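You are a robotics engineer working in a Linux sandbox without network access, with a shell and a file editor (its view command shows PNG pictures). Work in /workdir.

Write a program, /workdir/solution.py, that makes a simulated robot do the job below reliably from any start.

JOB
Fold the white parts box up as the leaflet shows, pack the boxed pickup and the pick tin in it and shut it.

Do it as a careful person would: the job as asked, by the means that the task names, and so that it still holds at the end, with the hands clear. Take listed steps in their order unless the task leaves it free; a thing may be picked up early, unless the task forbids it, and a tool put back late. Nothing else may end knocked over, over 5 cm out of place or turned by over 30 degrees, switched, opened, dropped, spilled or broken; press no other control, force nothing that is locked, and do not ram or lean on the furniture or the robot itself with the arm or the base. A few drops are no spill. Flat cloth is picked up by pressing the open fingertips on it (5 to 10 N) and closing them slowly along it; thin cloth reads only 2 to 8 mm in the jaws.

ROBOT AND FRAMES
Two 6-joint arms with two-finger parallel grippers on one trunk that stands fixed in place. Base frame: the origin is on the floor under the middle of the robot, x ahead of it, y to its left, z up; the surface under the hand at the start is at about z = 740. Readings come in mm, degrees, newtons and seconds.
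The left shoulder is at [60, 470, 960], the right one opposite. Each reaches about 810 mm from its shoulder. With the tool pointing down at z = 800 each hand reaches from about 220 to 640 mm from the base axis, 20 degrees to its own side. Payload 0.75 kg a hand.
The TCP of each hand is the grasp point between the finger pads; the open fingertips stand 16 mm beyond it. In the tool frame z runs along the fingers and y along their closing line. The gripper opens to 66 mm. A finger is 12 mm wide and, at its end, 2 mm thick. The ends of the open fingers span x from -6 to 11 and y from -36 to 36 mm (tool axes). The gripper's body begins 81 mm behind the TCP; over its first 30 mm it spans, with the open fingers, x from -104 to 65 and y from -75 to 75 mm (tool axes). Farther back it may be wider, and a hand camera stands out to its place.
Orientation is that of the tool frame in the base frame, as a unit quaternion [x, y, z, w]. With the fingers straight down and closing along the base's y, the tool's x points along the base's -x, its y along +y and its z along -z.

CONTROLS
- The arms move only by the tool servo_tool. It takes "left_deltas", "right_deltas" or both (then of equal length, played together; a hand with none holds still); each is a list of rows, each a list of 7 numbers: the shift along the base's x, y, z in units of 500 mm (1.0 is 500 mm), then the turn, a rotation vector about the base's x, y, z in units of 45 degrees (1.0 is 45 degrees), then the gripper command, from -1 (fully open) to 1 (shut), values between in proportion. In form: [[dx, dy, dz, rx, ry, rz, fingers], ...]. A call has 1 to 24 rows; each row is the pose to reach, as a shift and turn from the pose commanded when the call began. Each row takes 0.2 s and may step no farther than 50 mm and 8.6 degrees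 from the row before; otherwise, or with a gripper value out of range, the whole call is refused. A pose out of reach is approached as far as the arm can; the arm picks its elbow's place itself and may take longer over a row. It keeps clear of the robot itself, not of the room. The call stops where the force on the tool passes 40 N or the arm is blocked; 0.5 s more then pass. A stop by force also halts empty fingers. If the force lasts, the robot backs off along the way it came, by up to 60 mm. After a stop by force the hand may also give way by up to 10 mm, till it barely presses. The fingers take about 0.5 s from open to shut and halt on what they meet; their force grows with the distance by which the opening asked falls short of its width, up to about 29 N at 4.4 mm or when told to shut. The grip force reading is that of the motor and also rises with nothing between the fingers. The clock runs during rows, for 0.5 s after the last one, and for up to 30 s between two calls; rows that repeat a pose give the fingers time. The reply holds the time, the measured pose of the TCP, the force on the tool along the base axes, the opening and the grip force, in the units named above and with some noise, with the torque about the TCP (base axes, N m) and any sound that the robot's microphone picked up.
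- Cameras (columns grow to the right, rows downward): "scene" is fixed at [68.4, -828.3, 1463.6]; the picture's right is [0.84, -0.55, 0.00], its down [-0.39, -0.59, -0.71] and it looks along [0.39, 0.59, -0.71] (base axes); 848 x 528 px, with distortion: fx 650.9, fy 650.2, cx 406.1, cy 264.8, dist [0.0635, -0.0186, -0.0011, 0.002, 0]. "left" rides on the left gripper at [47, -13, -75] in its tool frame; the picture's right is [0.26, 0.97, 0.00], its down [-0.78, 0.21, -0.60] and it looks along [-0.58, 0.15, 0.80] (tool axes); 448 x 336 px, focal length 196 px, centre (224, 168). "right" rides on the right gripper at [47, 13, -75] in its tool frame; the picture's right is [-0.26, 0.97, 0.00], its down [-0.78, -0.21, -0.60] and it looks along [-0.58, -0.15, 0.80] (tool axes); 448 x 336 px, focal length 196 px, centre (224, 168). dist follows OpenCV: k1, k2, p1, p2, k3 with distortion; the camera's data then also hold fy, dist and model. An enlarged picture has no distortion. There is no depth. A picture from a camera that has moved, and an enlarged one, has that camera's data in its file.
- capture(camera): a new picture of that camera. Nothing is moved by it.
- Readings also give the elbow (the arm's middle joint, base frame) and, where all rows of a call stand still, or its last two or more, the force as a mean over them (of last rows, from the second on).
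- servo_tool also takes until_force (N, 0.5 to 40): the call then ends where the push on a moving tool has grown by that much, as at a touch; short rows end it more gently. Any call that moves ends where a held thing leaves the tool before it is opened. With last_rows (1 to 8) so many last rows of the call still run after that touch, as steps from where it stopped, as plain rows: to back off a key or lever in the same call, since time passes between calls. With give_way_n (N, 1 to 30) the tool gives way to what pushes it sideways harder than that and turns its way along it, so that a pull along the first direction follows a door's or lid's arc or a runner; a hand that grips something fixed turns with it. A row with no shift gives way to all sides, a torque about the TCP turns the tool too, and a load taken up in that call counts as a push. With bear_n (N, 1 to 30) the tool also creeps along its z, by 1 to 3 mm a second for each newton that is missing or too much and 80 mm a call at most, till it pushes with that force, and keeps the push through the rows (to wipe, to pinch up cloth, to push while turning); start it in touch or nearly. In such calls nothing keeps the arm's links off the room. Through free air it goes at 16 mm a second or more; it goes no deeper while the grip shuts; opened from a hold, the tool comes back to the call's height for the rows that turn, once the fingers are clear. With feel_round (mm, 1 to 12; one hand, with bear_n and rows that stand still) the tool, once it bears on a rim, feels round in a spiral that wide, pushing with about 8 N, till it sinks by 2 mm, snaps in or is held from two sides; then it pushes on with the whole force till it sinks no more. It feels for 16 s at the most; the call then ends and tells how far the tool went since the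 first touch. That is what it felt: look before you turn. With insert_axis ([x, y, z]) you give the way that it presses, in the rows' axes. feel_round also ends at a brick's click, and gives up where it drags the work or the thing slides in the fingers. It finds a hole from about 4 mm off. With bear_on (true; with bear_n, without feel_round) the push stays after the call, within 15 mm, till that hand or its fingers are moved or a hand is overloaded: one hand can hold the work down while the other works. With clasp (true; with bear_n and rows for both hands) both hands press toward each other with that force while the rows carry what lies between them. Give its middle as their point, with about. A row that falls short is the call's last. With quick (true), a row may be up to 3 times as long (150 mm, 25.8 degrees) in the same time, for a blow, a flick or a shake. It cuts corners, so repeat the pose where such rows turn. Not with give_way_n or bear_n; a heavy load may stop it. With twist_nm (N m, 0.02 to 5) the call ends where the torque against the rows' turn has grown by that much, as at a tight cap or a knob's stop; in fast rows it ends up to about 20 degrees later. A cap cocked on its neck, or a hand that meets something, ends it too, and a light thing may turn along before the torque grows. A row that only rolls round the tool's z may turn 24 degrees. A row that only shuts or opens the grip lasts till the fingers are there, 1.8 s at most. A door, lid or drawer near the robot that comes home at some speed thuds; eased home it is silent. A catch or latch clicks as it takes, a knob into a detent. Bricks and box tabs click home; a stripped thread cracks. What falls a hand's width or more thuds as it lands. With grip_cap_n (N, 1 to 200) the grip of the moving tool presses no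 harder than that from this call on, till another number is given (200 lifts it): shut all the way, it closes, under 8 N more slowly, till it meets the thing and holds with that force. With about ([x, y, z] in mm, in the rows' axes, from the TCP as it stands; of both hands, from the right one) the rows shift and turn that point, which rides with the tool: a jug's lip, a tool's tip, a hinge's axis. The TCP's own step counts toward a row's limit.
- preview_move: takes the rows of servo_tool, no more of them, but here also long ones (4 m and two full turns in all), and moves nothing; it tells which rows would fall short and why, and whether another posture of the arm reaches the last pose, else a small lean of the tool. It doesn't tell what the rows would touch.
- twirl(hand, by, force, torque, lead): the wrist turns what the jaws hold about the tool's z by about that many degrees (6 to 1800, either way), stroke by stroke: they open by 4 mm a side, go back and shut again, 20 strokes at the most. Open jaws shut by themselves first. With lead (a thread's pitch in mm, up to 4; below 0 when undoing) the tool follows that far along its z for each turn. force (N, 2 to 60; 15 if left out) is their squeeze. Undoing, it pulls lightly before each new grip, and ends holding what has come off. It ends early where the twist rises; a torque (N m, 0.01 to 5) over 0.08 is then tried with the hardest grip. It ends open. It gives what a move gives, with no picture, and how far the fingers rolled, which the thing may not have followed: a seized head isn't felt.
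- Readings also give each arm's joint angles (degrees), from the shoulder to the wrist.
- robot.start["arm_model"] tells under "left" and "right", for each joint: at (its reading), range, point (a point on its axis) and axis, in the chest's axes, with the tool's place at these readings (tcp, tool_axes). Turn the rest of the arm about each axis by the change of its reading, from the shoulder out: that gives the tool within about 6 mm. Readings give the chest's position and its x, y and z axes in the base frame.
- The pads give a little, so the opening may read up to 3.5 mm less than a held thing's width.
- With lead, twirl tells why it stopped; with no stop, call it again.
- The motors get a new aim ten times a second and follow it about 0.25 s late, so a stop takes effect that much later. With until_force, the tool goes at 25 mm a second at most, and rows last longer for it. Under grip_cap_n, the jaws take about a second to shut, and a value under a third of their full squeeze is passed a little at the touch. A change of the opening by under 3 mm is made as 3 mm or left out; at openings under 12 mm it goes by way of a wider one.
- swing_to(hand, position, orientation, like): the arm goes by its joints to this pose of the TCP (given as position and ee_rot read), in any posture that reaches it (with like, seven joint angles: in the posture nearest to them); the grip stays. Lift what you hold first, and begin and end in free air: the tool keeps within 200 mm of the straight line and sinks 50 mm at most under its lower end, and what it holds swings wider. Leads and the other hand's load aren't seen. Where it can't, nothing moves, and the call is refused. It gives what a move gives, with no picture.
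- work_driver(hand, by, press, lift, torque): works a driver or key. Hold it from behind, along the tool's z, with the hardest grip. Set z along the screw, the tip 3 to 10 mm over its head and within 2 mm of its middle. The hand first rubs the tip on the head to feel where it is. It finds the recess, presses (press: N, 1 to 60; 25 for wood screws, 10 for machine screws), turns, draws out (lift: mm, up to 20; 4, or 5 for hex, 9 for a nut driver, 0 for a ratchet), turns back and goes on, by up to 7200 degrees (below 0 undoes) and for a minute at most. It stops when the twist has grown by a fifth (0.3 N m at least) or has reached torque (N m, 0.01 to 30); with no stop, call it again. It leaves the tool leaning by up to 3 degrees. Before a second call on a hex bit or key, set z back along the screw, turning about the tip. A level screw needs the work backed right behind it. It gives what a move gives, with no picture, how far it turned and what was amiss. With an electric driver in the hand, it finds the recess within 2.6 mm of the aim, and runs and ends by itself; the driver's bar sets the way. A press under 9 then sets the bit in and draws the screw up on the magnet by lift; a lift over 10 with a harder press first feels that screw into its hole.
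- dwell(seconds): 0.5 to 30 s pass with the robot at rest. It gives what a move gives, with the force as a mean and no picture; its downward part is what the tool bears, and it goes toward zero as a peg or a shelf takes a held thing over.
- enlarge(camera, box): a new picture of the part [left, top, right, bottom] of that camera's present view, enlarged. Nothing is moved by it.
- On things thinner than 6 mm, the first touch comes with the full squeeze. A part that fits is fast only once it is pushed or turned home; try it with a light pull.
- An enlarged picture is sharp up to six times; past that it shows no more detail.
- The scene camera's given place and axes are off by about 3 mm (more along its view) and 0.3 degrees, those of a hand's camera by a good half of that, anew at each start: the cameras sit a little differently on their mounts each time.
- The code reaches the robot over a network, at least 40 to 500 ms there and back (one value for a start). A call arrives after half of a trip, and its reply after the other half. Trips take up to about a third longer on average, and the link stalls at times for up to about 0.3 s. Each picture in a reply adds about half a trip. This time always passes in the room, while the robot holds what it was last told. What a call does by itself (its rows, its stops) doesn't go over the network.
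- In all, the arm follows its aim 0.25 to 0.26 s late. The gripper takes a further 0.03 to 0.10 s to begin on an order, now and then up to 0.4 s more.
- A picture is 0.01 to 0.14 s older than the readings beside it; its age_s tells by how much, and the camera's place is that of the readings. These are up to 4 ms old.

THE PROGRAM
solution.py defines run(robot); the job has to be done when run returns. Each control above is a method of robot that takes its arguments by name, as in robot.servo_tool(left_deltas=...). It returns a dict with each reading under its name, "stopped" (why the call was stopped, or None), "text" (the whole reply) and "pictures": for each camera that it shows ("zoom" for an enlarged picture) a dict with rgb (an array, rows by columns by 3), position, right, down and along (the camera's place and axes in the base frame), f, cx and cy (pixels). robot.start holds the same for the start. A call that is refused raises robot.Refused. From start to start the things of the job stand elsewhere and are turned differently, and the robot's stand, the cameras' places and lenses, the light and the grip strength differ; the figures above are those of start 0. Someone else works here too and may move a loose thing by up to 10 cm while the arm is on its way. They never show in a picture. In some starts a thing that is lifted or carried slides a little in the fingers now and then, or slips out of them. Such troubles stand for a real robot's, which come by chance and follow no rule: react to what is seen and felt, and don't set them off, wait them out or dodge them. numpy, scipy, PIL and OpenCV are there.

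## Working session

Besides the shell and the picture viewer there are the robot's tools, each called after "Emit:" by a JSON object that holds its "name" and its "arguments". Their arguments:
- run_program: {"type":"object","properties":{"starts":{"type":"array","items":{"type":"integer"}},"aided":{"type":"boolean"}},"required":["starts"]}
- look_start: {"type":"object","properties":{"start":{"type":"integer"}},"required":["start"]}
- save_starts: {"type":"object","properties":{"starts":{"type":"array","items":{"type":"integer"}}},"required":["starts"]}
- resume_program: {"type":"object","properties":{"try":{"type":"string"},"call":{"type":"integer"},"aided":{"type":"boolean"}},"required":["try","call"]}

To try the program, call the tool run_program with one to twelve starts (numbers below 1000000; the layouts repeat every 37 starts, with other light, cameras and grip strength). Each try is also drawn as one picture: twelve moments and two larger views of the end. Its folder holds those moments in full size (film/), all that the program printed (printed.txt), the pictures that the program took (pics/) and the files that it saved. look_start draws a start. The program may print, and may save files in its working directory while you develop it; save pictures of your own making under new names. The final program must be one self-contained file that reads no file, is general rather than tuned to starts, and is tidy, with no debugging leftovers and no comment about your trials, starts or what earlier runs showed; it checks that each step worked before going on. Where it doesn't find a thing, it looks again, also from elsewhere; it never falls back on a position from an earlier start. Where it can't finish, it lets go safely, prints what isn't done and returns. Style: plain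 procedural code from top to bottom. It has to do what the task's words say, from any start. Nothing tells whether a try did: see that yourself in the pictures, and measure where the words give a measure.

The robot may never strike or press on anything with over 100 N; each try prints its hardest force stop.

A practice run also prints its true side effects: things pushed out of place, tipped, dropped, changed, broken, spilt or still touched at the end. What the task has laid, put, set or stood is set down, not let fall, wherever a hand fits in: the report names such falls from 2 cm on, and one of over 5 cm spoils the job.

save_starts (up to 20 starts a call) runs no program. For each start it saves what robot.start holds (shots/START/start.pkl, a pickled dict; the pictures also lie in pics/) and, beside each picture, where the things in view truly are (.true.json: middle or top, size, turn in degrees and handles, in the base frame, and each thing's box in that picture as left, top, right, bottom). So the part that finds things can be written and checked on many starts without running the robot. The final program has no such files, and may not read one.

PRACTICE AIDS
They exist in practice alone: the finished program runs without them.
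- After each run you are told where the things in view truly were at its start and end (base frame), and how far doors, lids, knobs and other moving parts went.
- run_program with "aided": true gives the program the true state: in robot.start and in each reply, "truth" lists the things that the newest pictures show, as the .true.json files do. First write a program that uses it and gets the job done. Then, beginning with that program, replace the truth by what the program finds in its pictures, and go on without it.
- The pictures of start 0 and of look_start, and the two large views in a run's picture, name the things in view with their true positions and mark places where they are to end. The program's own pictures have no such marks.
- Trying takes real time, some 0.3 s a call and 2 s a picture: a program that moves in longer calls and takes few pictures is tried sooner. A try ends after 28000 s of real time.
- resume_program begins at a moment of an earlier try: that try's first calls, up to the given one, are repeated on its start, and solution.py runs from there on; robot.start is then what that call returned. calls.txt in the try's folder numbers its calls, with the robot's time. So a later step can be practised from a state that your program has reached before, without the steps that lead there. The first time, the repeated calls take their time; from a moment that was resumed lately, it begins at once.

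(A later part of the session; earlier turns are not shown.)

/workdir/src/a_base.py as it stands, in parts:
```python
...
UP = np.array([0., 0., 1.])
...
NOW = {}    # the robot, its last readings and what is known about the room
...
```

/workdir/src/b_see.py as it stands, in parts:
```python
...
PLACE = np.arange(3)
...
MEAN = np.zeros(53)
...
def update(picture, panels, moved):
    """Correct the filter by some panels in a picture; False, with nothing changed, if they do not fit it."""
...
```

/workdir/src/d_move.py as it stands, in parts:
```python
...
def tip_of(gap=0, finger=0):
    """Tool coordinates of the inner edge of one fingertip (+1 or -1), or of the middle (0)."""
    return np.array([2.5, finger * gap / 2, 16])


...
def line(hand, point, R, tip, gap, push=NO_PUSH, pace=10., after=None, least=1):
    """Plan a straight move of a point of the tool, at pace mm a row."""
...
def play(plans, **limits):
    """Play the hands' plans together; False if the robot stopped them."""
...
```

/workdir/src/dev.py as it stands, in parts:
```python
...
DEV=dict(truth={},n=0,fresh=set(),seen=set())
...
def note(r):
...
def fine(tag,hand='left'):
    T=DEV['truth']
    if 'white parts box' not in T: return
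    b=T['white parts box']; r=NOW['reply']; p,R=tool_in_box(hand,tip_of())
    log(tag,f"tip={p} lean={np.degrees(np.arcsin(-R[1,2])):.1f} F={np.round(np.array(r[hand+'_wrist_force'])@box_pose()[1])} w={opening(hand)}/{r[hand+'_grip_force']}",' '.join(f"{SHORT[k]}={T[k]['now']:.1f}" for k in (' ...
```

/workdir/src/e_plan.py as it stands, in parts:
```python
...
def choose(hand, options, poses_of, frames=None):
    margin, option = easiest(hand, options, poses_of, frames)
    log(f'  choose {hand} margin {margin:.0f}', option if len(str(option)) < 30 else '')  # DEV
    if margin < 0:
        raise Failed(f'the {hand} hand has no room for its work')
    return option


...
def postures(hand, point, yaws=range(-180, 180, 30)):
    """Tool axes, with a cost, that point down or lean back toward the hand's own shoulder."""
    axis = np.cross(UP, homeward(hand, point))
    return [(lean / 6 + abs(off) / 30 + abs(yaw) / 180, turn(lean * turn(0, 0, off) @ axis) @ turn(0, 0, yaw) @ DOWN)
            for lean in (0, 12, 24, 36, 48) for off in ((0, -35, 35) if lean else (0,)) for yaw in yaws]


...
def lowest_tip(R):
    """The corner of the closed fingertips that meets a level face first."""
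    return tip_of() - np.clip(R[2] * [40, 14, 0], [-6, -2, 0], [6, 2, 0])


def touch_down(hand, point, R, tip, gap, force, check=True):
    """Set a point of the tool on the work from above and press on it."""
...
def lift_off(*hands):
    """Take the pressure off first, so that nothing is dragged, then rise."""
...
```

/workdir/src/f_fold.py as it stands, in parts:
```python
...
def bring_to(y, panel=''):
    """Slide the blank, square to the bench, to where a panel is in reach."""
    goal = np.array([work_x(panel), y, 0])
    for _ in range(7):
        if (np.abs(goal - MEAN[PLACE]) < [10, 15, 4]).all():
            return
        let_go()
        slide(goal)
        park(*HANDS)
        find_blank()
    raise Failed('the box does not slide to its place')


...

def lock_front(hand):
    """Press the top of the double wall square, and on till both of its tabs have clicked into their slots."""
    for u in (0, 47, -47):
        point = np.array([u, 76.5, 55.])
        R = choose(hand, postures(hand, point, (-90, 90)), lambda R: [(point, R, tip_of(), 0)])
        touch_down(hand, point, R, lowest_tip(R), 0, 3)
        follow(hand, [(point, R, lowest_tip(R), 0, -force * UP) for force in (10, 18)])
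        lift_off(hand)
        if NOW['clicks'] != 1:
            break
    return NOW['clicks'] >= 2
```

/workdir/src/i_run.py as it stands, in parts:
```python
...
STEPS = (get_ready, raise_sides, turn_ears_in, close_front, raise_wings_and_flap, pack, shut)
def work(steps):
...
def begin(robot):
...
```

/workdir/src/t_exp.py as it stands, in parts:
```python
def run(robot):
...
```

```bash
cd /workdir; cat src/g_pack.py src/h_lid.py src/i_run.py
```

```text
# ---------------------------------------------------------------- moving the things to pack

def find_item(item):
    for picture in views(('left', 380, 200), ('left', 450, 20), ('left', 330, 330)):
        if see_item(picture, item):
            return
    raise Failed(f'the {item} is nowhere to be seen')


def grasp(place, lean, gap, up=0.):
    """The left hand's pose for an item at a place; the jaws close across the place's direction."""
    point = in_box([place[0], place[1], place[3] + 12.5 + 4 * abs(sin(lean)) + up])
    return point, turn(0, 0, place[2] - MEAN[2]) @ turn(0, lean, 0) @ DOWN, tip_of() - [0, 0, 7], gap


def room_round(item, place, points):
    """The least room, from all but the item itself, at some points (along, across, up) of a place."""
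    points = np.array(points, float) @ turn(0, 0, place[2]).T + place[[0, 1, 3]]
    room = np.minimum(NOW['room'][cells(points)], card_distance(in_box(points), panel_frames(MEAN[3:17]))).min()
    for other in set(PLACES) - {item}:
        outline = cv2.convexHull(np.float32(item_corners(other, PLACES[other])[:, :2]))
        room = min(room, *(-cv2.pointPolygonTest(outline, tuple(point[:2]), True) for point in points))
    return room


def finger_room(item, place):
    return room_round(item, place, [(0, side * across, up) for side in (1, -1) for across, up in ((37, 18), (45, 30))])


def plan_carry(item, goals):
    """The lean of the hand, its direction at the item and the place, of some (cost, place), that go best together."""
    x, y, spin, level = PLACES[item]
    takes = [np.array([x, y, yaw, level]) for yaw in (range(0, 360, 20) if item == 'tin' else (spin, spin + 180))]
    takes = [(max(0, 16 - finger_room(item, take)) + abs((take[2] + 230) % 360 - 180) / 90, take) for take in takes]
    goals = [(cost, place + [0, 0, half, 0]) for cost, place in goals for half in (0, 180)]
    plans = []
    for lean in (0, 12, -12, 24, -24, 36, -36):
        (first, take), (second, goal) = [easiest('left', places, lambda place: [grasp(place, lean, FULL)])
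                                         for places in (takes, goals)]
        if min(first, second) > 0:
            plans.append((min(first, second, 14) - abs(lean) / 4 + min(finger_room(item, take), 12), lean, take, goal))
    if not plans:
        raise Failed(f'the {item} is out of reach')
    log(f'  carry {item}', max(plans, key=lambda plan: plan[0]))  # DEV
    return max(plans, key=lambda plan: plan[0])[1:]


def spot_item(item, place, lean):
    """Look at an item from over a place, and from beside that if it glares or a finger hides it."""
    for offset, up in (((0, 0), 70), ((-30, 25), 90), ((-45, -20), 120)):
        point, R, tip, gap = grasp(place + [*offset, 0, 0], lean, FULL, up)
        fly('left', above('left', point, R, tip, 0), R, tip, gap)
        if see_item(photo('left'), item):
            return
    find_item(item)


def carry(item, goals):
    """Take an item from above and set it down at one of some (cost, place)."""
    width = ITEMS[item][2]
    for _ in range(4):
        lean, take, goal = plan_carry(item, goals)
        spot_item(item, take, lean)
        if np.linalg.norm(PLACES[item][:2] - take[:2]) < 20:
            break
    take[[0, 1, 3]] = PLACES[item][[0, 1, 3]]
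    take[2] += (PLACES[item][2] - take[2] + 90) % 180 - 90 if item == 'pickup' else 0
    inside = take[3] > BENCH
    gap = width + 10 if inside else FULL
    fly('left', *grasp(take, lean, gap, 26), height=60)
    glide('left', line('left', *grasp(take, lean, gap), pace=7))
    play({'left': line('left', *grasp(take, lean, 0), least=7)}, grip_cap_n=16)
    rep(f'took {item}', 'left', grasp(take, lean, 0)[2])  # DEV
    try:
        if abs(opening('left') - width) > 5:
            raise Failed(f'the jaws missed the {item}')
        set_down(take, goal, lean, width)
    except Failed:
        if abs(opening('left') - width) < 5 and ARMS['left']['gap'] == 0:
            set_down(take, take, lean, width)
        raise
    spot_item(item, goal, lean)


def set_down(take, goal, lean, width):
    """Carry what the left hand holds no higher than the walls need, lower it till it bears and let go."""
    height = 92. if angle('far side') > 5 else 48.
    point, R, tip, _ = grasp(goal, lean, 0)
    glide('left', line('left', *grasp(take, lean, 0, 20), pace=7))
    fly('left', above('left', point, R, tip, height), R, tip, 0, height)
    glide('left', line('left', point + 14 * UP, R, tip, 0, pace=12))
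    if abs(opening('left') - width) > 5:
        raise Failed('the thing slipped out of the jaws')
    plan = line('left', point - UP, R, tip, 0, pace=4)
    play({'left': line('left', point - UP, R, tip, 0, -2 * UP, after=plan)})
    rep('set', 'left', tip)  # DEV
    point, R = tool_in_box('left', tip)
    play({'left': line('left', point, R, tip, width + 9, least=4)})
    play({'left': rise('left', height)})


def packed(item):
    corners = in_box(item_corners(item, PLACES[item]))
    return (np.abs(corners[:, 0]) < 76).all() and (np.abs(corners[:, 1] + 8) < 72).all() and angle('front') > 80


def in_the_way(item):
    x, y = item_corners(item, PLACES[item]).T[:2]
    x -= work_x()
    return not packed(item) and ((y < 110) & (x < 170) | (y < 182) & (np.abs(x) < 125)).any()


def free_places(item):
    """The roomiest places, with a cost, on the bench to the left of the work."""
    body = [(along, across, 20) for along in ((-47, 0, 47) if item == 'pickup' else (-20, 20)) for across in (-22, 22)]
    places = []
    for x, y, yaw in itertools.product(range(285, 590, 15), range(212, 400, 12), (0, 90)):
        place = np.array([x, y + 25 * (yaw and item == 'pickup'), yaw, BENCH], float)
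        room = min(room_round(item, place, body), finger_room(item, place), x - NOW['edge'] - 50)
        places.append((abs(y - 235) / 15 + abs(x - PLACES[item][0]) / 60 - min(room, 24), place))
    return sorted(places, key=lambda pair: pair[0])[:24]


def clear_way():
    """Stand the things to pack aside, if they lie where the blank is to be folded."""
    for _ in range(3):
        for item in ITEMS:
            find_item(item)
        blocking = [item for item in ('tin', 'pickup') if in_the_way(item)]
        if not blocking:
            return
        for item in blocking:
            carry(item, free_places(item))
    raise Failed('the things to pack stay in the way')


def pack():
    """The pickup goes along the front wall and the tin behind it."""
    for item, spots in (('pickup', [(0, 19, 0)]), ('tin', [(0, -40, 90), (-22, -40, 90), (22, -40, 90)])):
        find_item(item)
        if not packed(item):
            bring_to(PACKING)
            origin, axes = box_pose()
            places = [np.r_[(origin + axes @ [u, v, 0])[:2], MEAN[2] + yaw, BENCH + 2 * HALF_CARD] for u, v, yaw in spots]
            goals = [(max(0, 8 - finger_room(item, place)), place) for place in places]
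            if np.linalg.norm(PLACES[item][:2] - SHOULDER['left'][:2]) > 620:
                carry(item, free_places(item))
            carry(item, goals)
        if not packed(item):
            raise Failed(f'the {item} is not in the box')


# ---------------------------------------------------------------- shutting the lid

def hold_front_wall(hand):
    """Closed fingertips press on the top of the front wall, leaning away from the lid's path."""
    point = np.array([0, 77.5, 54.5])
    R = choose(hand, [(cost, leaning(FRONTWARD, finger, 42, sideways)) for cost, (finger, sideways) in SIDEWAYS],
               lambda R: [(point, R, tip_of(), 0)])
    touch_down(hand, point, R, lowest_tip(R), 0, 12)
    follow(hand, [(point, R, lowest_tip(R), 0, -15 * UP - 2.5 * FRONTWARD)])


def raise_lid(hand):
    """Take the flap by its faces and swing the lid up, far enough for it to stay off the bench."""
    fold, back, lid = angle('flap'), angle('back'), angle('lid')

    def pose(option, part, gap, away=0.):
        swing = back + lid + part * (147 - fold - back - lid)
        axes, shift = frames_with(back=.6 * swing, lid=.4 * swing, flap=fold - 12 * part)['flap']
        R = leaning(-FRONTWARD, option[0], 90 - (swing + fold - 12 * part), option[1])
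        return axes @ [0, -303 - away, 0] + shift, R, tip_of(), gap, NO_PUSH

    option = choose(hand, SIDEWAYS, lambda option: [pose(option, part, 30)[:4] for part in (0, .25, .5, .75, 1)])
    fly(hand, *pose(option, 0, 36, 40)[:4], check=True)
    follow(hand, [pose(option, 0, 36), pose(option, 0, 0)], grip_cap_n=14)
    if play({hand: through(hand, [pose(option, part, 0) for part in np.r_[1:7, 5:1:-1] / 6], 10)}):
        play({hand: through(hand, [pose(option, 1 / 3, 40)], 10)})
    point, R = tool_in_box(hand, tip_of())
    play({hand: line(hand, above(hand, point - 70 * R[:, 2], R, tip_of(), 0), R, tip_of(), 40, pace=14)})
    measure(hand, back=(-2, 25, 50), lid=(-8, 4, 24), flap=(20, fold - 3, fold + 8))


def push_lid_over(hand):
    """One fingertip pushes the lid over from behind, and the other comes to back the rear wall."""
    def pose(option, back, lid, along, force=0., off=0.):
        axes, shift = frames_with(back=back, lid=lid)['lid']
        point = axes @ [0, -134 - along, -HALF_CARD] + shift - off * FRONTWARD
        across, up = point[1] + 83.1, point[2] - 30
        if back < 90:
            lean, gap = 52, np.interp(back, [45, 75], [0, FULL])
        else:
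            lean, gap = min(55, np.degrees(np.arctan2(up, across))), min(FULL, np.hypot(up, across))
        return point, leaning(-FRONTWARD, option[0], lean, option[1]), tip_of(gap, option[0]), gap, force * axes[:, 2]

    now = angle('back'), angle('lid')
    stages = [(35, 18, 134, .5), (50, 22, 115, .7), (64, 25, 90, 1), (78, 28, 62, 1.3), (90, 32, 46, 2), (90, 44, 42, 2)]
    stages = [stage for stage in stages if sum(stage[:2]) > sum(now) + 10] + [(90, max(56, now[1]), 42, 2)]
    along = min(138, stages[0][2] + 10)
    stages = [(*now, along, 0, 45), (*now, along, 0, 10)] + stages
    option = choose(hand, SIDEWAYS, lambda option: [pose(option, *stage)[:4] for stage in stages[::2] + stages[-1:]],
                    frames_with(back=90, lid=90))
    fly(hand, *pose(option, *stages[0])[:4], height=150)
    follow(hand, [pose(option, *stage) for stage in stages[1:]])
    expect([FOLD['back'], FOLD['lid']], [90.5, stages[-1][1] - 4], [1.5, 3])


def tuck_flap(hand):
    """One fingertip bends the flap under and the other bears on the lid; they bring it down and press it home."""
    def tuck(option, lid, flap, along, force=0., off=0.):
        frames = frames_with(back=90, lid=lid, flap=flap)
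        axes, shift = frames['flap']
        point = axes @ [0, -287 - along, -HALF_CARD - off] + shift
        corner = axes @ [0, -287, 0] + shift - point
        across, top = unit([0, -1, 1]), -frames['lid'][0][:, 2]
        gap = max(corner @ across + 3, (corner @ top + 2.5) / (across @ top)) if flap > 100 else 34
        return point, leaning(FRONTWARD, option[0], 45, option[1]), tip_of(gap, -option[0]), gap, force * axes[:, 2]

    def press(option, lid, lean, gap, force):
        axes, shift = frames_with(back=90, lid=lid)['lid']
        point = axes @ [0, -270, -HALF_CARD] + shift
        return point, leaning(FRONTWARD, option[0], lean, option[1]), tip_of(gap, option[0]), gap, force * axes[:, 2]

    option = choose(hand, SIDEWAYS, lambda option: [tuck(option, 54, 108, 28)[:4], tuck(option, 82, 106, 15)[:4],
                                                    press(option, 90, 20, FULL, 0)[:4]])
    lift_off(hand)
    point, R = tuck(option, 54, angle('flap'), 28, 0, 25)[:2]
    glide(hand, through(hand, [(np.array([0, 140., z]), R, tip_of(), 0, NO_PUSH) for z in (80, point[2] + 10)], 14))
    measure(hand, lid=(36, angle('lid'), 74), flap=(-10, angle('flap'), 90))
    lid, fold = angle('back') + angle('lid') - 89, angle('flap')
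    if lid < 44:
        raise Failed('the lid does not go over')
    follow(hand, [tuck(option, lid, fold, 28, 0, 25)] + [tuck(option, lid, flap, 28, 2) for flap in np.linspace(fold, 108, 4)[1:]])
    follow(hand, [tuck(option, down, 106, along, 2) for down, along in ((62, 27), (70, 25), (76, 21), (82, 15)) if down > lid])
    follow(hand, [press(option, *stage) for stage in ((82, 25, 32, 1), (82, 20, FULL, 1), (86, 20, FULL, 3), (90, 20, FULL, 5))])


def shut():
    bring_to(LID_WORK)
    hold_front_wall('left')
    for _ in range(3):
        if angle('back') + angle('lid') < 20:
            raise_lid('right')
    if angle('back') + angle('lid') < 20:
        raise Failed('the lid does not come up')
    checkpoint('raised')  # DEV
    push_lid_over('right')
    tuck_flap('left')
    expect([FOLD['back'], FOLD['lid'], FOLD['flap']], [88, 93, 87], 1.5)
    let_go()
    if not look([close_up()], 6, {'lid': (45, 96), 'flap': (-10, 100)}) or angle('back') + angle('lid') < 175:
        raise Failed('the lid does not stay shut')


# ---------------------------------------------------------------- the job

SIDE_WORK, FRONT_WORK, PACKING, LID_WORK = -95., -35., 10., -55.    # the floor's y at which each part is in reach


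def survey():
    """With the arms aside, find the blank and the things to pack, and map the bench."""
    find_blank(0)
    picture = photo('scene')
    for item in ITEMS:
        see_item(picture, item)
    map_room(picture)


def get_ready():
    survey()
    for hand in HANDS:
        calibrate(hand)
    survey()


def raise_sides():
    if min(angle('far side'), angle('near side')) < 60:
        clear_way()
    for side in ('far', 'near'):
        fold_up('right', side + ' side', 62, 147, SIDE_WORK)
    for side in ('far', 'near') * 2:
        if angle(side + ' side') < 85:
            bring_to(SIDE_WORK)
            hold_down('left', [(0, 160), (0, 110)])
            press_side('right', side)
    let_go()


def turn_ears_in():
    for end, hand, holder, y in (('back', 'right', 'left', SIDE_WORK), ('front', 'left', 'right', FRONT_WORK)):
        for side in ('near', 'far') if end == 'back' else ('far', 'near'):
            ear = f'{side} {end} ear'
            for _ in range(5):
                if angle(ear) < 86:
                    bring_to(y, ear)
                    hold_down(holder, [(0, v * np.sign(SHOULDER[holder][1])) for v in (60, 110)])
                    fold_ear(hand, side, end)
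            if angle(ear) < 86:
                raise Failed(f'the {ear} does not stay in')
        let_go()


def close_front():
    if angle('front') < 80:
        curl_inner_wall()
        bring_to(FRONT_WORK)
        hold_down('right', [(0, -50), (0, -110)])
        checkpoint('curled')  # DEV
        for _ in range(3):
            if angle('front') < 30:
                raise_front('left')
        if angle('front') < 30:
            raise Failed('the front wall does not come up')
        NOW['clicks'] = 0
        roll_front('left')
        expect([FOLD['front'], FOLD['top'], FOLD['inner']], [90, 80, 99], [1, 4, 4])
    if not lock_front('left'):
        play({'left': rise('left', 120)})
        if not NOW['clicks']:
            expect(FOLD['top'], 45, 10)
            measure('left', front=(20, 52, 70), inner=(30, 68, 96))
        raise Failed('the tabs do not click home')
    square = ['front', 'top', 'inner', 'far side', 'near side', 'far front ear', 'near front ear']
    expect([FOLD[crease] for crease in square], 89.7, .3)
    let_go()


def raise_wings_and_flap():
    for wing in ('far wing', 'near wing'):
        fold_up('right', wing, 90, 168, FRONT_WORK)
    fold_up('right', 'flap', 50, 100, FRONT_WORK)


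def let_go():
    """Take the pressure off, back each hand out the way its fingers point, and park it."""
    for hand in ('right', 'left'):
        point, R = tool_in_box(hand, tip_of())
        if point[2] < 150:
            if ARMS[hand]['torque'].any():
                lift_off(hand)
            point, R = tool_in_box(hand, tip_of())
            gap = min(FULL, max(ARMS[hand]['gap'], opening(hand) + 8 * (opening(hand) > 2)))
            plan = line(hand, point, R, tip_of(), gap, least=2)
            play({hand: line(hand, above(hand, point - 45 * R[:, 2] + 15 * UP, R, tip_of(), 0), R, tip_of(), gap, pace=15, after=plan)})
        park(hand)


STEPS = (get_ready, raise_sides, turn_ears_in, close_front, raise_wings_and_flap, pack, shut)


def work(steps):
    for number, step in enumerate(steps):
        for attempt in range(4):
            try:
                log('STEP', step.__name__, attempt)  # DEV
                if attempt:
                    let_go()
                    find_blank()
                step()
                checkpoint(step.__name__)  # DEV
                break
            except Failed as trouble:
                print(f'{step.__name__}: {trouble}')
                log('FAILED', trouble)  # DEV
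                if DEV.get('strict'): return  # DEV
        else:
            print('Not done:', ', '.join(step.__name__.replace('_', ' ') for step in steps[number:]))
            return


def begin(robot):
    start_up(robot)
    NOW['leaflet'] = np.full(PLAN.shape[:2], 999.)
    MEAN[PLACE] = 400, -100, 0
    for hand in HANDS:
        choose_parking(hand)
```

```bash
cd /workdir; cat src/dev.py src/t_exp.py dev/mk.sh dev/lg.sh dev/replay.py dev/room_test.py; ls dev runs | head -100
```

```text
import pickle, time
from PIL import Image
np.set_printoptions(precision=1,suppress=True,linewidth=220)
DEV=dict(truth={},n=0,fresh=set(),seen=set())
def log(*a):
    with open('log.txt','a') as f: print(*a,file=f)
TRUE={'left side':'far side','right side':'near side','left front ear':'far front ear','right front ear':'near front ear','left back ear':'far back ear','right back ear':'near back ear','front wall':'front','wall top':'top','inner wall':'inner','back wall':'back','lid':'lid','left lid wing':'far wing','right lid wing':'near wing','lid flap':'flap'}
SHORT=dict(zip(TRUE.values(),'Sf Sn Eff Efn Ebf Ebn F T I B L Wf Wn P'.split()))
def note(r):
    DEV['calls']=DEV.get('calls',0)+1
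    if 'truth' in r: DEV['fresh']=set()
    if 'left_position' in r: DEV['seen']=set()
    for t in r.get('truth',[]):
        k=t['name'].replace('white parts box ',''); k=TRUE.get(k,k); DEV['truth'][k]=t; DEV['fresh'].add(k); DEV['seen'].add(k)
    if r.get('stopped'): log('   STOP',r['stopped'][:200])
    if 'left_position' in r:
        for l in r['text'].split('\n'):
            if l.strip() and not l.startswith(('left_','right_','time','chest','left joints','right joints','stop','truth')): log('   >>',l[:250])
def truth():
    T=DEV['truth']
    if 'white parts box' not in T: return ''
    b=T['white parts box']
    return ' '.join(f"{v}={T[k]['now']:.0f}" for k,v in SHORT.items() if k in DEV['fresh'] and abs(T[k]['now'])>0.5)+(f" box={b['centre'][0]:.0f},{b['centre'][1]:.0f},{b['centre'][2]:.0f},{(b['yaw']%360)-180:.0f} t{b['tilt']}" if 'white parts box' in DEV['fresh'] else '')
def belief():
    sd=np.sqrt(np.diag(COVARIANCE))
    return ' '.join(f"{v}={angle(k):.0f}"+(f"~{sd[FOLD[k]]:.0f}" if sd[FOLD[k]]>1.5 else '') for k,v in SHORT.items() if abs(angle(k))>1)+f" box={MEAN[0]:.1f},{MEAN[1]:.1f},{MEAN[2]:.1f}"
def rep(tag,hand,tip=None):
    tip=tip_of() if tip is None else tip
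    p,R=tool_in_box(hand,tip); o,ax=box_pose(); p0,R0=forward(hand,ARMS[hand]['q'])[:2]; r=NOW['reply']
    log(f"{tag} {hand[0]} #{DEV.get('calls')} tip={p} miss={p-(p0+R0@tip-o)@ax} F={np.round(np.array(r[hand+'_wrist_force'])@ax).astype(int)} w={opening(hand)}/{r[hand+'_grip_force']} |",changes())
def keep(name,im):
    DEV['n']+=1; Image.fromarray(im).save(f"s{DEV['n']:03d}_{name}.png")
def overlay(c,x,shown,good):
    k=2 if c['rgb'].shape[1]<500 else 1; im=cv2.resize(np.ascontiguousarray(c['rgb']),None,fx=k,fy=k,interpolation=cv2.INTER_CUBIC)
    if len(shown):
        eye,R,fr=view_of(c,x); at=pixels(c,(edge_points(eye,fr)[0][shown]-eye)@R)
        for p,g in zip(at,good): cv2.circle(im,tuple(int(v) for v in np.round((p+.5)*k-.5)),1,(0,255,0) if g else (255,0,0),-1)
    return im
def show_fit(c,x,shown,good,moved):
    DEV.setdefault('fits',[]).append(f"{c['camera'][0]}{good.sum()}/{len(shown)}")
    if DEV.get('offline'): DEV.setdefault('ims',[]).append((c,x.copy(),shown,good))
def keep_look(pictures,moved,unsure):
    DEV['fits']=[]; DEV['before']=MEAN.copy()
    if DEV.get('offline'): return
    DEV['n']+=1
    pickle.dump(([dict((k,v) for k,v in c.items() if k not in('grey','free','open')) for c in pictures],moved,unsure,MEAN.copy(),COVARIANCE.copy(),NOW['mount'],dict(DEV['truth']),set(DEV['seen']),{h:joints(h) for h in HANDS}),open(f"p{DEV['n']:03d}.pkl",'wb'))
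def done_look(fits,unsure):
    T=DEV['truth']; errs={k:angle(k)-T[k]['now'] for k in CREASES if k in DEV['seen']}
    out=f"  look{DEV['n']} {'' if fits else 'NOFIT '}{' '.join(DEV['fits'])} "+' '.join(f"{SHORT[k]}={angle(k):.0f}~{doubt(k):.0f}"+(f"({T[k]['now']:.0f})" if k in T else '') for k in CREASES if k in unsure or abs(errs.get(k,0))>4)
    if 'white parts box' in T: out+=f" box={MEAN[:3]} off={MEAN[:3]-true_place()}"
    bad=[k for k in errs if abs(errs[k])>5]
    if bad and fits: out+=' BAD'
    if DEV.get('assist') and not DEV.get('offline'):
        for k in bad: expect(FOLD[k],T[k]['now'],1.5)
    log(out); DEV['seen']=set()
def snap(name,at=(0,0,0),half=150):
    o,ax=box_pose(); c=photo('scene',o+ax@np.array(at,float),half); keep(name,c['rgb']); return c
def from_truth():
    note(NOW['robot'].start); DEV['calls']=0; b=DEV['truth']['white parts box']; MEAN[:3]=b['centre'][0],b['centre'][1],b['yaw']%360-180
import os
def checkpoint(name):
    pickle.dump((MEAN.copy(),COVARIANCE.copy(),ARMS,{k:v for k,v in NOW.items() if k!='robot'},DEV,PLACES),open(f'cp_{name}.pkl','wb')); log(f"CHECKPOINT {name} call {DEV['calls']}")
def restore(robot,run,name):
    m,c,a,n,d,pl=pickle.load(open(f'/workdir/runs/{run}/cp_{name}.pkl','rb')); MEAN[:]=m; COVARIANCE[:]=c; ARMS.update(a); NOW.update(n,robot=robot); DEV.update(d); PLACES.update(pl)
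def felt(hand,tip):
    q=joints(hand); qc=inverse(hand,*ARMS[hand]['command'])+MEAN[ERRORS[hand][:6]]; sag,fr=sag_and_friction(hand,q,ARMS[hand]['torque'])
    lead=qc+sag+ARMS[hand]['sag']-q-fr*ARMS[hand]['way']; p,R,ax,pts=forward(hand,q); J=np.cross(ax,p+R@tip-pts)/1000
    w=1/(STIFFNESS*(fr+.08)); return np.linalg.lstsq(J*w[:,None],lead*STIFFNESS*w,rcond=None)[0]@box_pose()[1]
def true_place():
    b=DEV['truth']['white parts box']; return np.array([b['centre'][0],b['centre'][1],b['yaw']%360-180.])
def probe(hand,poses):
    p0,R0=ARMS[hand]['command']
    r=NOW['robot'].preview_move(**{hand+'_deltas':[[*map(float,(p-p0)/500),*map(float,turn_of(R@R0.T)/45),-1.] for p,R in poses]}); DEV['calls']+=1
    return r['text']
def show_room(c,bare,behind):
    im=from_above(c,c['rgb']); im[bare]=im[bare]*.7+[0,70,0]; im[behind]=im[behind]*.6+[100,0,0]; im[cells([NOW['edge'],0])[0]]=255,255,0
    keep('room',np.uint8(im[::-1,::-1].clip(0,255))); log('  edge',NOW['edge'])
def item_truth(item):
    t=DEV['truth'].get({'pickup':'boxed pickup','tin':'pick tin'}[item]); return None if t is None else np.r_[t['centre'],t['yaw'],t['tilt']]
def show_item(c,item,fits):
    log(f"  see {item} {c['camera'][0]}",[(p[:3],round(float(m),1)) for p,m in fits],'||',item_truth(item))
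    if not DEV.get('offline'):
        DEV['n']+=1; pickle.dump((dict((k,v) for k,v in c.items() if k not in('grey','free','open')),MEAN.copy(),item,NOW['mount'],dict(DEV['truth'])),open(f"i{DEV['n']:03d}.pkl",'wb'))
def changes():
    T=DEV['truth']; last=DEV.setdefault('last',{}); out=[]
    for k,v in SHORT.items():
        if k in T and abs(T[k]['now']-last.get(k,0))>(.7 if k in('front','far side','near side') else 1.5): last[k]=T[k]['now']; out.append(f"{v}={last[k]:.0f}")
    if 'white parts box' in T:
        p=np.r_[true_place(),T['white parts box']['tilt']]
        if np.abs(p-last.get('box',0)).max()>1.5: last['box']=p; out.append('box=%.0f,%.0f,%.0f t%.0f'%tuple(p))
    return ' '.join(out)

def fine(tag,hand='left'):
    T=DEV['truth']
    if 'white parts box' not in T: return
    b=T['white parts box']; r=NOW['reply']; p,R=tool_in_box(hand,tip_of())
    log(tag,f"tip={p} lean={np.degrees(np.arcsin(-R[1,2])):.1f} F={np.round(np.array(r[hand+'_wrist_force'])@box_pose()[1])} w={opening(hand)}/{r[hand+'_grip_force']}",' '.join(f"{SHORT[k]}={T[k]['now']:.1f}" for k in ('front','top','inner') if k in T),b['centre'],b['tilt'])
def run(robot):
    restore(robot,'045_start4','locked'); DEV.update(assist=True,strict=True)
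    hand='left'
    for u,v in ((0,75),(50,75),(-50,75)):
        point = np.array([u, v, 55.])
        R = choose(hand, postures(hand, point, (-90, 90)), lambda R: [(point, R, tip_of(), 0)])
        touch_down(hand, point, R, lowest_tip(R), 0, 3)
        for force in (10, 18, 23, 27, 27):
            if not play({hand: line(hand,point, R, lowest_tip(R), 0, -force * UP,least=5)}): break
            fine(f"{u} {force} S={DEV['truth']['far side']['now']},{DEV['truth']['near side']['now']}")
        lift_off(hand); fine('off')
cd /workdir
cat src/[a-s]_*.py src/dev.py ${1:-src/t_exp.py} > solution.py
python3 -c "import ast;ast.parse(open('solution.py').read())"
# usage: lg.sh RUN [grep -v pattern] [from-pattern] [width]
d=$(ls -d /workdir/runs/${1}*); cat $d/log.txt | sed -n "/${3:-.}/,\$p" | sed 's/np.float64//g; s/  */ /g; s/\[ /[/g' | grep -Ev "${2:-XXXX}" | cut -c1-${4:-190}
# usage: replay.py RUN first last [draw]
import sys,os,glob,time
src=open('/workdir/solution.py').read(); exec(src)
def log(*a): print(*a)
run_dir=glob.glob(f'/workdir/runs/{sys.argv[1]}*')[0]
nums=[int(a) for a in sys.argv[2].split(',')] if ',' in sys.argv[2] else range(int(sys.argv[2]),int(sys.argv[3])+1)
ims=[]
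for n in nums:
    f=f'{run_dir}/p{n:03d}.pkl'
    if not os.path.exists(f): continue
    pics,moved,unsure,m,c,mount,T,seen,js=pickle.load(open(f,'rb'))
    MEAN[:]=m; COVARIANCE[:]=c; NOW['mount']=mount; DEV.update(truth=T,seen=set(seen),offline=True,n=n,ims=[])
    pics=[prepare(p,p['camera']) for p in pics]
    t=time.time(); look(pics,moved,unsure)
    if 'draw' in sys.argv: ims+=[overlay(*e) for e in DEV['ims'][-len(pics):]]
for i,im in enumerate(ims): Image.fromarray(im).save(f'/tmp/o{i}.png')
if ims: os.system(f"cd /workdir; python3 dev/sheet.py {min(2,len(ims))} {1600 if len(ims)>1 else 1000} "+' '.join(f'/tmp/o{i}.png' for i in range(len(ims))))
import sys,os,pickle,json,time,glob,cv2,numpy as np
sys.path.insert(0,'/workdir'); os.makedirs('/tmp/rt',exist_ok=True); os.chdir('/tmp/rt'); os.system('rm -f /tmp/rt/*')
import solution as S
S.DEV['offline']=True; S.log=lambda *a:None
M,C=S.MEAN.copy(),S.COVARIANCE.copy()
class R: pass
for s in range(20):
    r=R(); r.start=pickle.load(open(f'/workdir/shots/{s}/start.pkl','rb')); S.MEAN[:]=M; S.COVARIANCE[:]=C; S.PLACES.clear()
    S.start_up(r); pic=S.NOW['overview']; T={x['name']:x for x in json.load(open(f'/workdir/shots/{s}/pics/000_scene.true.json'))['things']}
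    S.MEAN[:3]=400,-100,0; t=time.time(); c=S.search(pic); t=time.time()-t
    b=T['white parts box']; tr=np.array([*b['centre'][:2],b['yaw']%360-180]); S.MEAN[:3]=c[0]; S.expect(S.PLACE,None,[5,5,2]); ok=S.look(pic)
    out=f'{s} {t:.1f}s {np.array(c[0])-tr} {ok} {S.MEAN[:3]-tr}'
    for it,n in (('pickup','boxed pickup'),('tin','pick tin')):
        for cam,p in (('s',pic),('l',S.prepare(r.start['pictures']['left'],'left')))[::-1]:
            if S.see_item(p,it) and n in T:
                e=S.PLACES[it][:3]-[*T[n]['centre'][:2],T[n]['yaw']]; e[2]=(e[2]+90)%180-90 if it=='pickup' else 0; out+=f' {it[0]}{cam}{np.round(e).astype(int)}'
            else: out+=f' {it[0]}{cam}-'
    S.map_room(pic); print(out,S.NOW['edge'])
ims=[cv2.imread(f) for f in sorted(glob.glob('s*_room.png'))]
cv2.imwrite('/tmp/m0.png',np.vstack([np.hstack(ims[i:i+4]) for i in range(0,20,4)]))
dev:
dry.py
fake.py
kin.py
last.sh
lg.sh
map.py
mk.sh
replay.py
room_test.py
sheet.py
true_pose.npy
util.py
vis.py
why.py
xlib.py

runs:
002_start4
003_start3
004_start15
005_start12
006_start12
007_start1
008_start12
009_start12
010_start4
011_start12
011_start4
012_start12
013_start12
014_start12
015_start12
016_start12
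017_start12
018_start12
019_start12
020_start12
021_start12
022_start12
023_start12
024_start12
025_start12
026_start12
027_start12
028_start12
029_start12
030_start12
031_start12
032_start12
033_start12
034_start12
035_start12
036_start12
037_start4
038_start4
039_start4
040_start4
041_start4
042_start4
043_start4
044_start4
045_start4
046_start4
047_start4
```

```bash
cd /workdir; cat runs/047_start4/log.txt | cut -c1-200; nproc; free -g; python3 - <<'E'
import json,glob
for s in range(20):
    T={x['name']:x for x in json.load(open(f'/workdir/shots/{s}/pics/000_scene.true.json'))['things']}
    b=T['white parts box']
    print(s,[round(v) for v in b['centre'][:2]],round(b['yaw']%360-180),{k[:6]:[round(v) for v in T[k]['centre'][:2]] for k in ('boxed pickup','pick tin') if k in T},[ (k[:10],[round(v) for v in T[k]['centre'][:2]]) for k in T if 'leaflet' in k])
E
```

```text
  choose left margin 25 
  look86 NOFIT l17/59  box=[395.8 -46.6  -1.4] off=[-2.2  2.4  0.6]
  look87 s165/261  box=[397.  -50.   -2.2] off=[-1.  -1.  -0.2]
0 10 S=88.9,88.8 tip=[ 0.4 69.3 57.3] lean=9.1 F=[-1.  1. 12.] w=0.0/0.0 F=89.6 T=79.4 I=99.7 [398.0, -49.0, 741.0] 0
0 18 S=88.9,88.8 tip=[ 0.  69.7 57.2] lean=9.2 F=[ 2. -2. 17.] w=0.0/0.0 F=89.5 T=79.9 I=99.2 [398.0, -49.0, 742.0] 0
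0 23 S=88.9,88.8 tip=[ 0.  70.1 57. ] lean=9.1 F=[ 3. -3. 24.] w=0.0/0.0 F=89.4 T=81.8 I=97.4 [398.0, -49.0, 742.0] 0
0 27 S=88.9,88.8 tip=[-0.3 70.6 56.7] lean=8.9 F=[ 2. -4. 28.] w=0.0/0.0 F=89.4 T=83.7 I=95.4 [398.0, -48.0, 742.0] 0
0 27 S=88.9,88.9 tip=[-0.5 71.1 56.5] lean=8.8 F=[ 4. -4. 29.] w=0.0/0.0 F=89.4 T=84.9 I=94.3 [398.0, -48.0, 742.0] 0
off tip=[ 0.8 69.  71.5] lean=9.0 F=[ 2. -2. -2.] w=0.0/0.1 F=89.5 T=85.2 I=94.0 [398.0, -48.0, 742.0] 0
  choose left margin 25 
  look88 NOFIT l21/131 T=80~3(85) I=99~3(94) box=[397.  -50.   -2.2] off=[-1.  -2.  -0.2]
  look89 s163/240 T=80~3(85) box=[396.2 -49.6  -2.1] off=[-1.8 -1.6 -0.1]
50 10 S=88.9,88.9 tip=[51.6 70.  56.6] lean=8.4 F=[ 3. -4. 14.] w=0.0/0.2 F=89.5 T=85.2 I=94.0 [398.0, -48.0, 742.0] 0
50 18 S=88.9,88.9 tip=[51.1 70.4 56.5] lean=8.3 F=[ 5. -4. 19.] w=0.0/0.1 F=89.4 T=85.2 I=94.0 [398.0, -48.0, 742.0] 0
50 23 S=89.0,88.9 tip=[51.  70.6 56.3] lean=8.1 F=[ 5. -5. 25.] w=0.0/0.1 F=89.4 T=85.7 I=93.5 [398.0, -48.0, 742.0] 0
50 27 S=89.1,89.1 tip=[50.5 70.9 55.9] lean=8.1 F=[ 8. -8. 30.] w=0.0/0.1 F=89.4 T=88.2 I=91.0 [398.0, -48.0, 742.0] 0
50 27 S=89.2,89.2 tip=[50.4 71.1 55.4] lean=8.1 F=[ 6. -7. 33.] w=0.0/0.0 F=89.4 T=90.5 I=88.8 [398.0, -48.0, 742.0] 0
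off tip=[52.  69.9 71.2] lean=8.2 F=[ 1. -2. -2.] w=0.0/0.0 F=89.4 T=90.7 I=88.5 [398.0, -48.0, 742.0] 0
  choose left margin 25 
  look90 NOFIT l24/95 T=80~3(91) I=94~2(88) Sf=85~1(89) box=[396.2 -49.6  -2.1] off=[-1.8 -1.6 -0.1]
  look91 s178/269 Sf=85~1(89) Wf=-4~1(0) box=[395.9 -49.1  -1.9] off=[-2.1 -1.1  0.1]
-50 10 S=89.3,89.3 tip=[-49.2  73.6  55.2] lean=0.3 F=[ 1. -1. 14.] w=0.0/0.2 F=90.1 T=90.7 I=88.5 [398.0, -48.0, 742.0] 0
-50 18 S=89.3,89.3 tip=[-49.2  73.9  55.2] lean=0.4 F=[ 3. -4. 21.] w=0.0/0.0 F=89.7 T=90.8 I=88.4 [398.0, -48.0, 742.0] 0
-50 23 S=89.3,89.3 tip=[-49.4  74.3  55. ] lean=0.4 F=[ 2. -4. 28.] w=0.0/0.0 F=89.5 T=91.1 I=88.1 [398.0, -48.0, 742.0] 0
-50 27 S=89.3,89.3 tip=[-49.4  74.5  54.9] lean=0.4 F=[-0. -1. 33.] w=0.0/0.1 F=89.4 T=91.4 I=87.8 [397.0, -48.0, 742.0] 0
-50 27 S=89.3,89.3 tip=[-49.5  74.6  54.9] lean=0.3 F=[ 1. -1. 32.] w=0.0/0.1 F=89.4 T=91.5 I=87.7 [397.0, -48.0, 742.0] 0
off tip=[-48.8  73.9  68.7] lean=0.8 F=[ 0. -0. -3.] w=0.0/0.0 F=89.4 T=91.5 I=87.7 [397.0, -48.0, 741.0] 0
2
               total        used        free      shared  buff/cache   available
Mem:               3           0           3           0           0           3
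Swap:              0           0           0
0 [440, -264] -1 {'boxed ': [420, 114], 'pick t': [436, -1]} []
1 [272, -65] 12 {'boxed ': [474, 171], 'pick t': [357, 183]} []
2 [472, -159] -9 {'boxed ': [593, 163], 'pick t': [315, 100]} []
3 [468, -123] -4 {'boxed ': [490, 247], 'pick t': [615, 80]} []
4 [328, -105] -8 {'boxed ': [554, 213], 'pick t': [377, 276]} []
5 [448, -93] -17 {'boxed ': [469, 239], 'pick t': [315, 116]} []
6 [381, -161] 32 {'boxed ': [424, 248], 'pick t': [406, 114]} []
7 [448, 31] 11 {'boxed ': [570, 201], 'pick t': [297, 316]} []
8 [423, -282] -11 {'boxed ': [350, 32], 'pick t': [304, -63]} []
9 [406, -213] 9 {'boxed ': [608, 135], 'pick t': [423, 111]} []
10 [404, -153] 30 {'boxed ': [451, 82], 'pick t': [447, 220]} []
11 [427, -110] 17 {'boxed ': [354, 241], 'pick t': [515, 115]} []
12 [425, -79] 5 {'boxed ': [501, 188], 'pick t': [392, 169]} []
13 [442, -96] 2 {'boxed ': [490, 226], 'pick t': [384, 149]} []
14 [358, -42] 31 {'boxed ': [363, 201], 'pick t': [317, 329]} []
15 [343, -58] -16 {'boxed ': [329, 306], 'pick t': [270, 151]} []
16 [352, -209] -13 {'boxed ': [461, 70], 'pick t': [493, 163]} [('leaflet', [641, -216])]
17 [412, -92] -27 {'boxed ': [351, 157], 'pick t': [486, 217]} []
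18 [368, -14] 25 {'boxed ': [524, 282], 'pick t': [403, 273]} []
19 [463, -67] -6 {'boxed ': [417, 208], 'pick t': [347, 106]} []
```

```bash
cd /workdir; python3 - <<'E'
import re
p='src/f_fold.py'; s=open(p).read()
old=s[s.index('def lock_front(hand):'):]
new='''def lock_front(hand):
    """Press the top of the double wall square over each tab; True if both have clicked into their slots."""
    for u in (47, -47):
        point = np.array([u, 76.5, 55.])
        R = choose(hand, postures(hand, point, (-90, 90)), lambda R: [(point, R, tip_of(), 0)])
        touch_down(hand, point, R, lowest_tip(R), 0, 3)
        for force in (12, 20, 25, 25):
            if not play({hand: line(hand, point, R, lowest_tip(R), 0, -force * UP, least=5)}):
                break
        fine('lock')  # DEV
        lift_off(hand)
    return NOW['clicks'] >= 2
'''
s=s.replace(old,new)
s=s.replace("if (np.abs(goal - MEAN[PLACE]) < [10, 15, 4]).all():","if (np.abs(goal - MEAN[PLACE]) < [12, 20, 6]).all():")
open(p,'w').write(s)
p='src/h_lid.py'; s=open(p).read()
s=s.replace("{'lid': (45, 96), 'flap': (-10, 100)})","{'lid': (45, 96)})")
open(p,'w').write(s)
open('src/t_exp.py','w').write('''def run(robot):
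    DEV.update(assist=True,strict=True); note(robot.start); DEV['calls']=0
    begin(robot); work(STEPS)
''')
E
sh dev/mk.sh; sed -i 's/ok=S.look(pic)/ok=S.look([pic])/' dev/room_test.py; time python3 dev/room_test.py
```

```text
0 2.4s [ 4. -3.  1.] True [ 4.7 -0.4 -0. ] pl[-18  -7   2] ps[8 5 0] tl[-14  -4   0] ts[7 3 0] 210.0
1 2.4s [1. 2. 0.] True [ 3.5 -0.2  0.4] pl[13 -1  6] ps[5 1 1] tl[ 11 -13   0] ts[4 1 0] 201.0
2 2.3s [-1.  6.  1.] True [2.6 7.4 0.1] pl[16  8 -2] ps[ 2 10  0] tl[8 9 0] ts[0 8 0] 204.0
3 2.4s [-3. -9.  0.] True [-2.6 -8.3  0.5] pl[-21 -21   1] ps- tl[-31 -21   0] ts[-1 -7  0] 303.0
4 2.4s [-4. -9.  0.] True [-2.7 -9.8 -0.3] pl[-7  7  3] ps[ 0 -7 -1] tl[-8 -1  0] ts[-5 -8  0] 204.0
5 2.3s [ 2.  3. -1.] True [ 3.4  3.6 -0.7] pl[  5 -11   2] ps[ 5  6 -1] tl- ts[3 6 0] 207.0
6 2.3s [ 9. -4.  0.] True [10.5 -3.7  0.3] pl[-16  14   3] ps- tl[-7 12  0] ts[13 -2  0] 216.0
7 2.3s [ 2. -1.  1.] True [ 2.8 -2.4  0.8] pl- ps[ 4 -1  0] tl- ts[ 0 -2  0] 207.0
8 2.3s [-6. -3.  1.] True [-1.8 -5.4 -0. ] pl[ 7 -5 -2] ps- tl[ 5 -4  0] ts[-4 -4  0] 183.0
9 2.3s [11.  3. -1.] True [11.3  4.6 -0.3] pl[-42  21   2] ps[13 11  5] tl[-26   9   0] ts[14  9  0] 264.0
10 2.2s [-5.  0.  0.] True [-3.8 -2.6 -0.1] pl[-13 -17   1] ps[-3 -4 -1] tl[-14 -17   0] ts- 252.0
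11 2.3s [-1.  8.  1.] True [0.3 7.1 0. ] pl- ps[-1  9  1] tl[22  3  0] ts[1 9 0] 255.0
12 2.3s [-2.  7. -1.] True [-0.4  4.4 -0.4] pl[-3 10 -3] ps[1 6 0] tl[-4 14  0] ts[0 6 0] 255.0
13 2.4s [-1.  0.  0.] True [-0.4  0.5  0. ] pl[-2 -6  3] ps[ 0  3 -1] tl[  3 -11   0] ts[-1  2  0] 255.0
14 2.3s [ 5. -3.  1.] True [ 5.2 -2.6  0.2] pl- ps[ 6 -2  2] tl- ts[ 5 -2  0] 210.0
15 2.2s [-1. -2.  0.] True [-1.2 -0.6 -0. ] pl- ps[-1  2  0] tl- ts[-1  1  0] 207.0
16 2.3s [ 2. -4.  1.] True [ 2.6 -3.7  0.4] pl[-1  3  2] ps[ 3 -2 -1] tl[-6  6  0] ts- 189.0
17 2.3s [ 2.  8. -1.] True [ 3.4 12.4 -0.5] pl- ps[ 3 16 -2] tl[14 12  0] ts[ 5 17  0] 258.0
18 2.4s [-5. -1. -1.] True [-4.2 -2.3 -0.2] pl[13  7  1] ps[-3 -2  0] tl[10  1  0] ts[-4 -1  0] 201.0
19 2.4s [5. 4. 0.] True [4.5 3.1 0.4] pl[  0 -21   2] ps[4 5 0] tl[  2 -24   0] ts[4 5 0] 258.0
real	1m0.743s
user	1m3.244s
sys	0m0.550s
```

```bash
cd /workdir; cp -r src bak/src_2255
```

```text
(no output)
```

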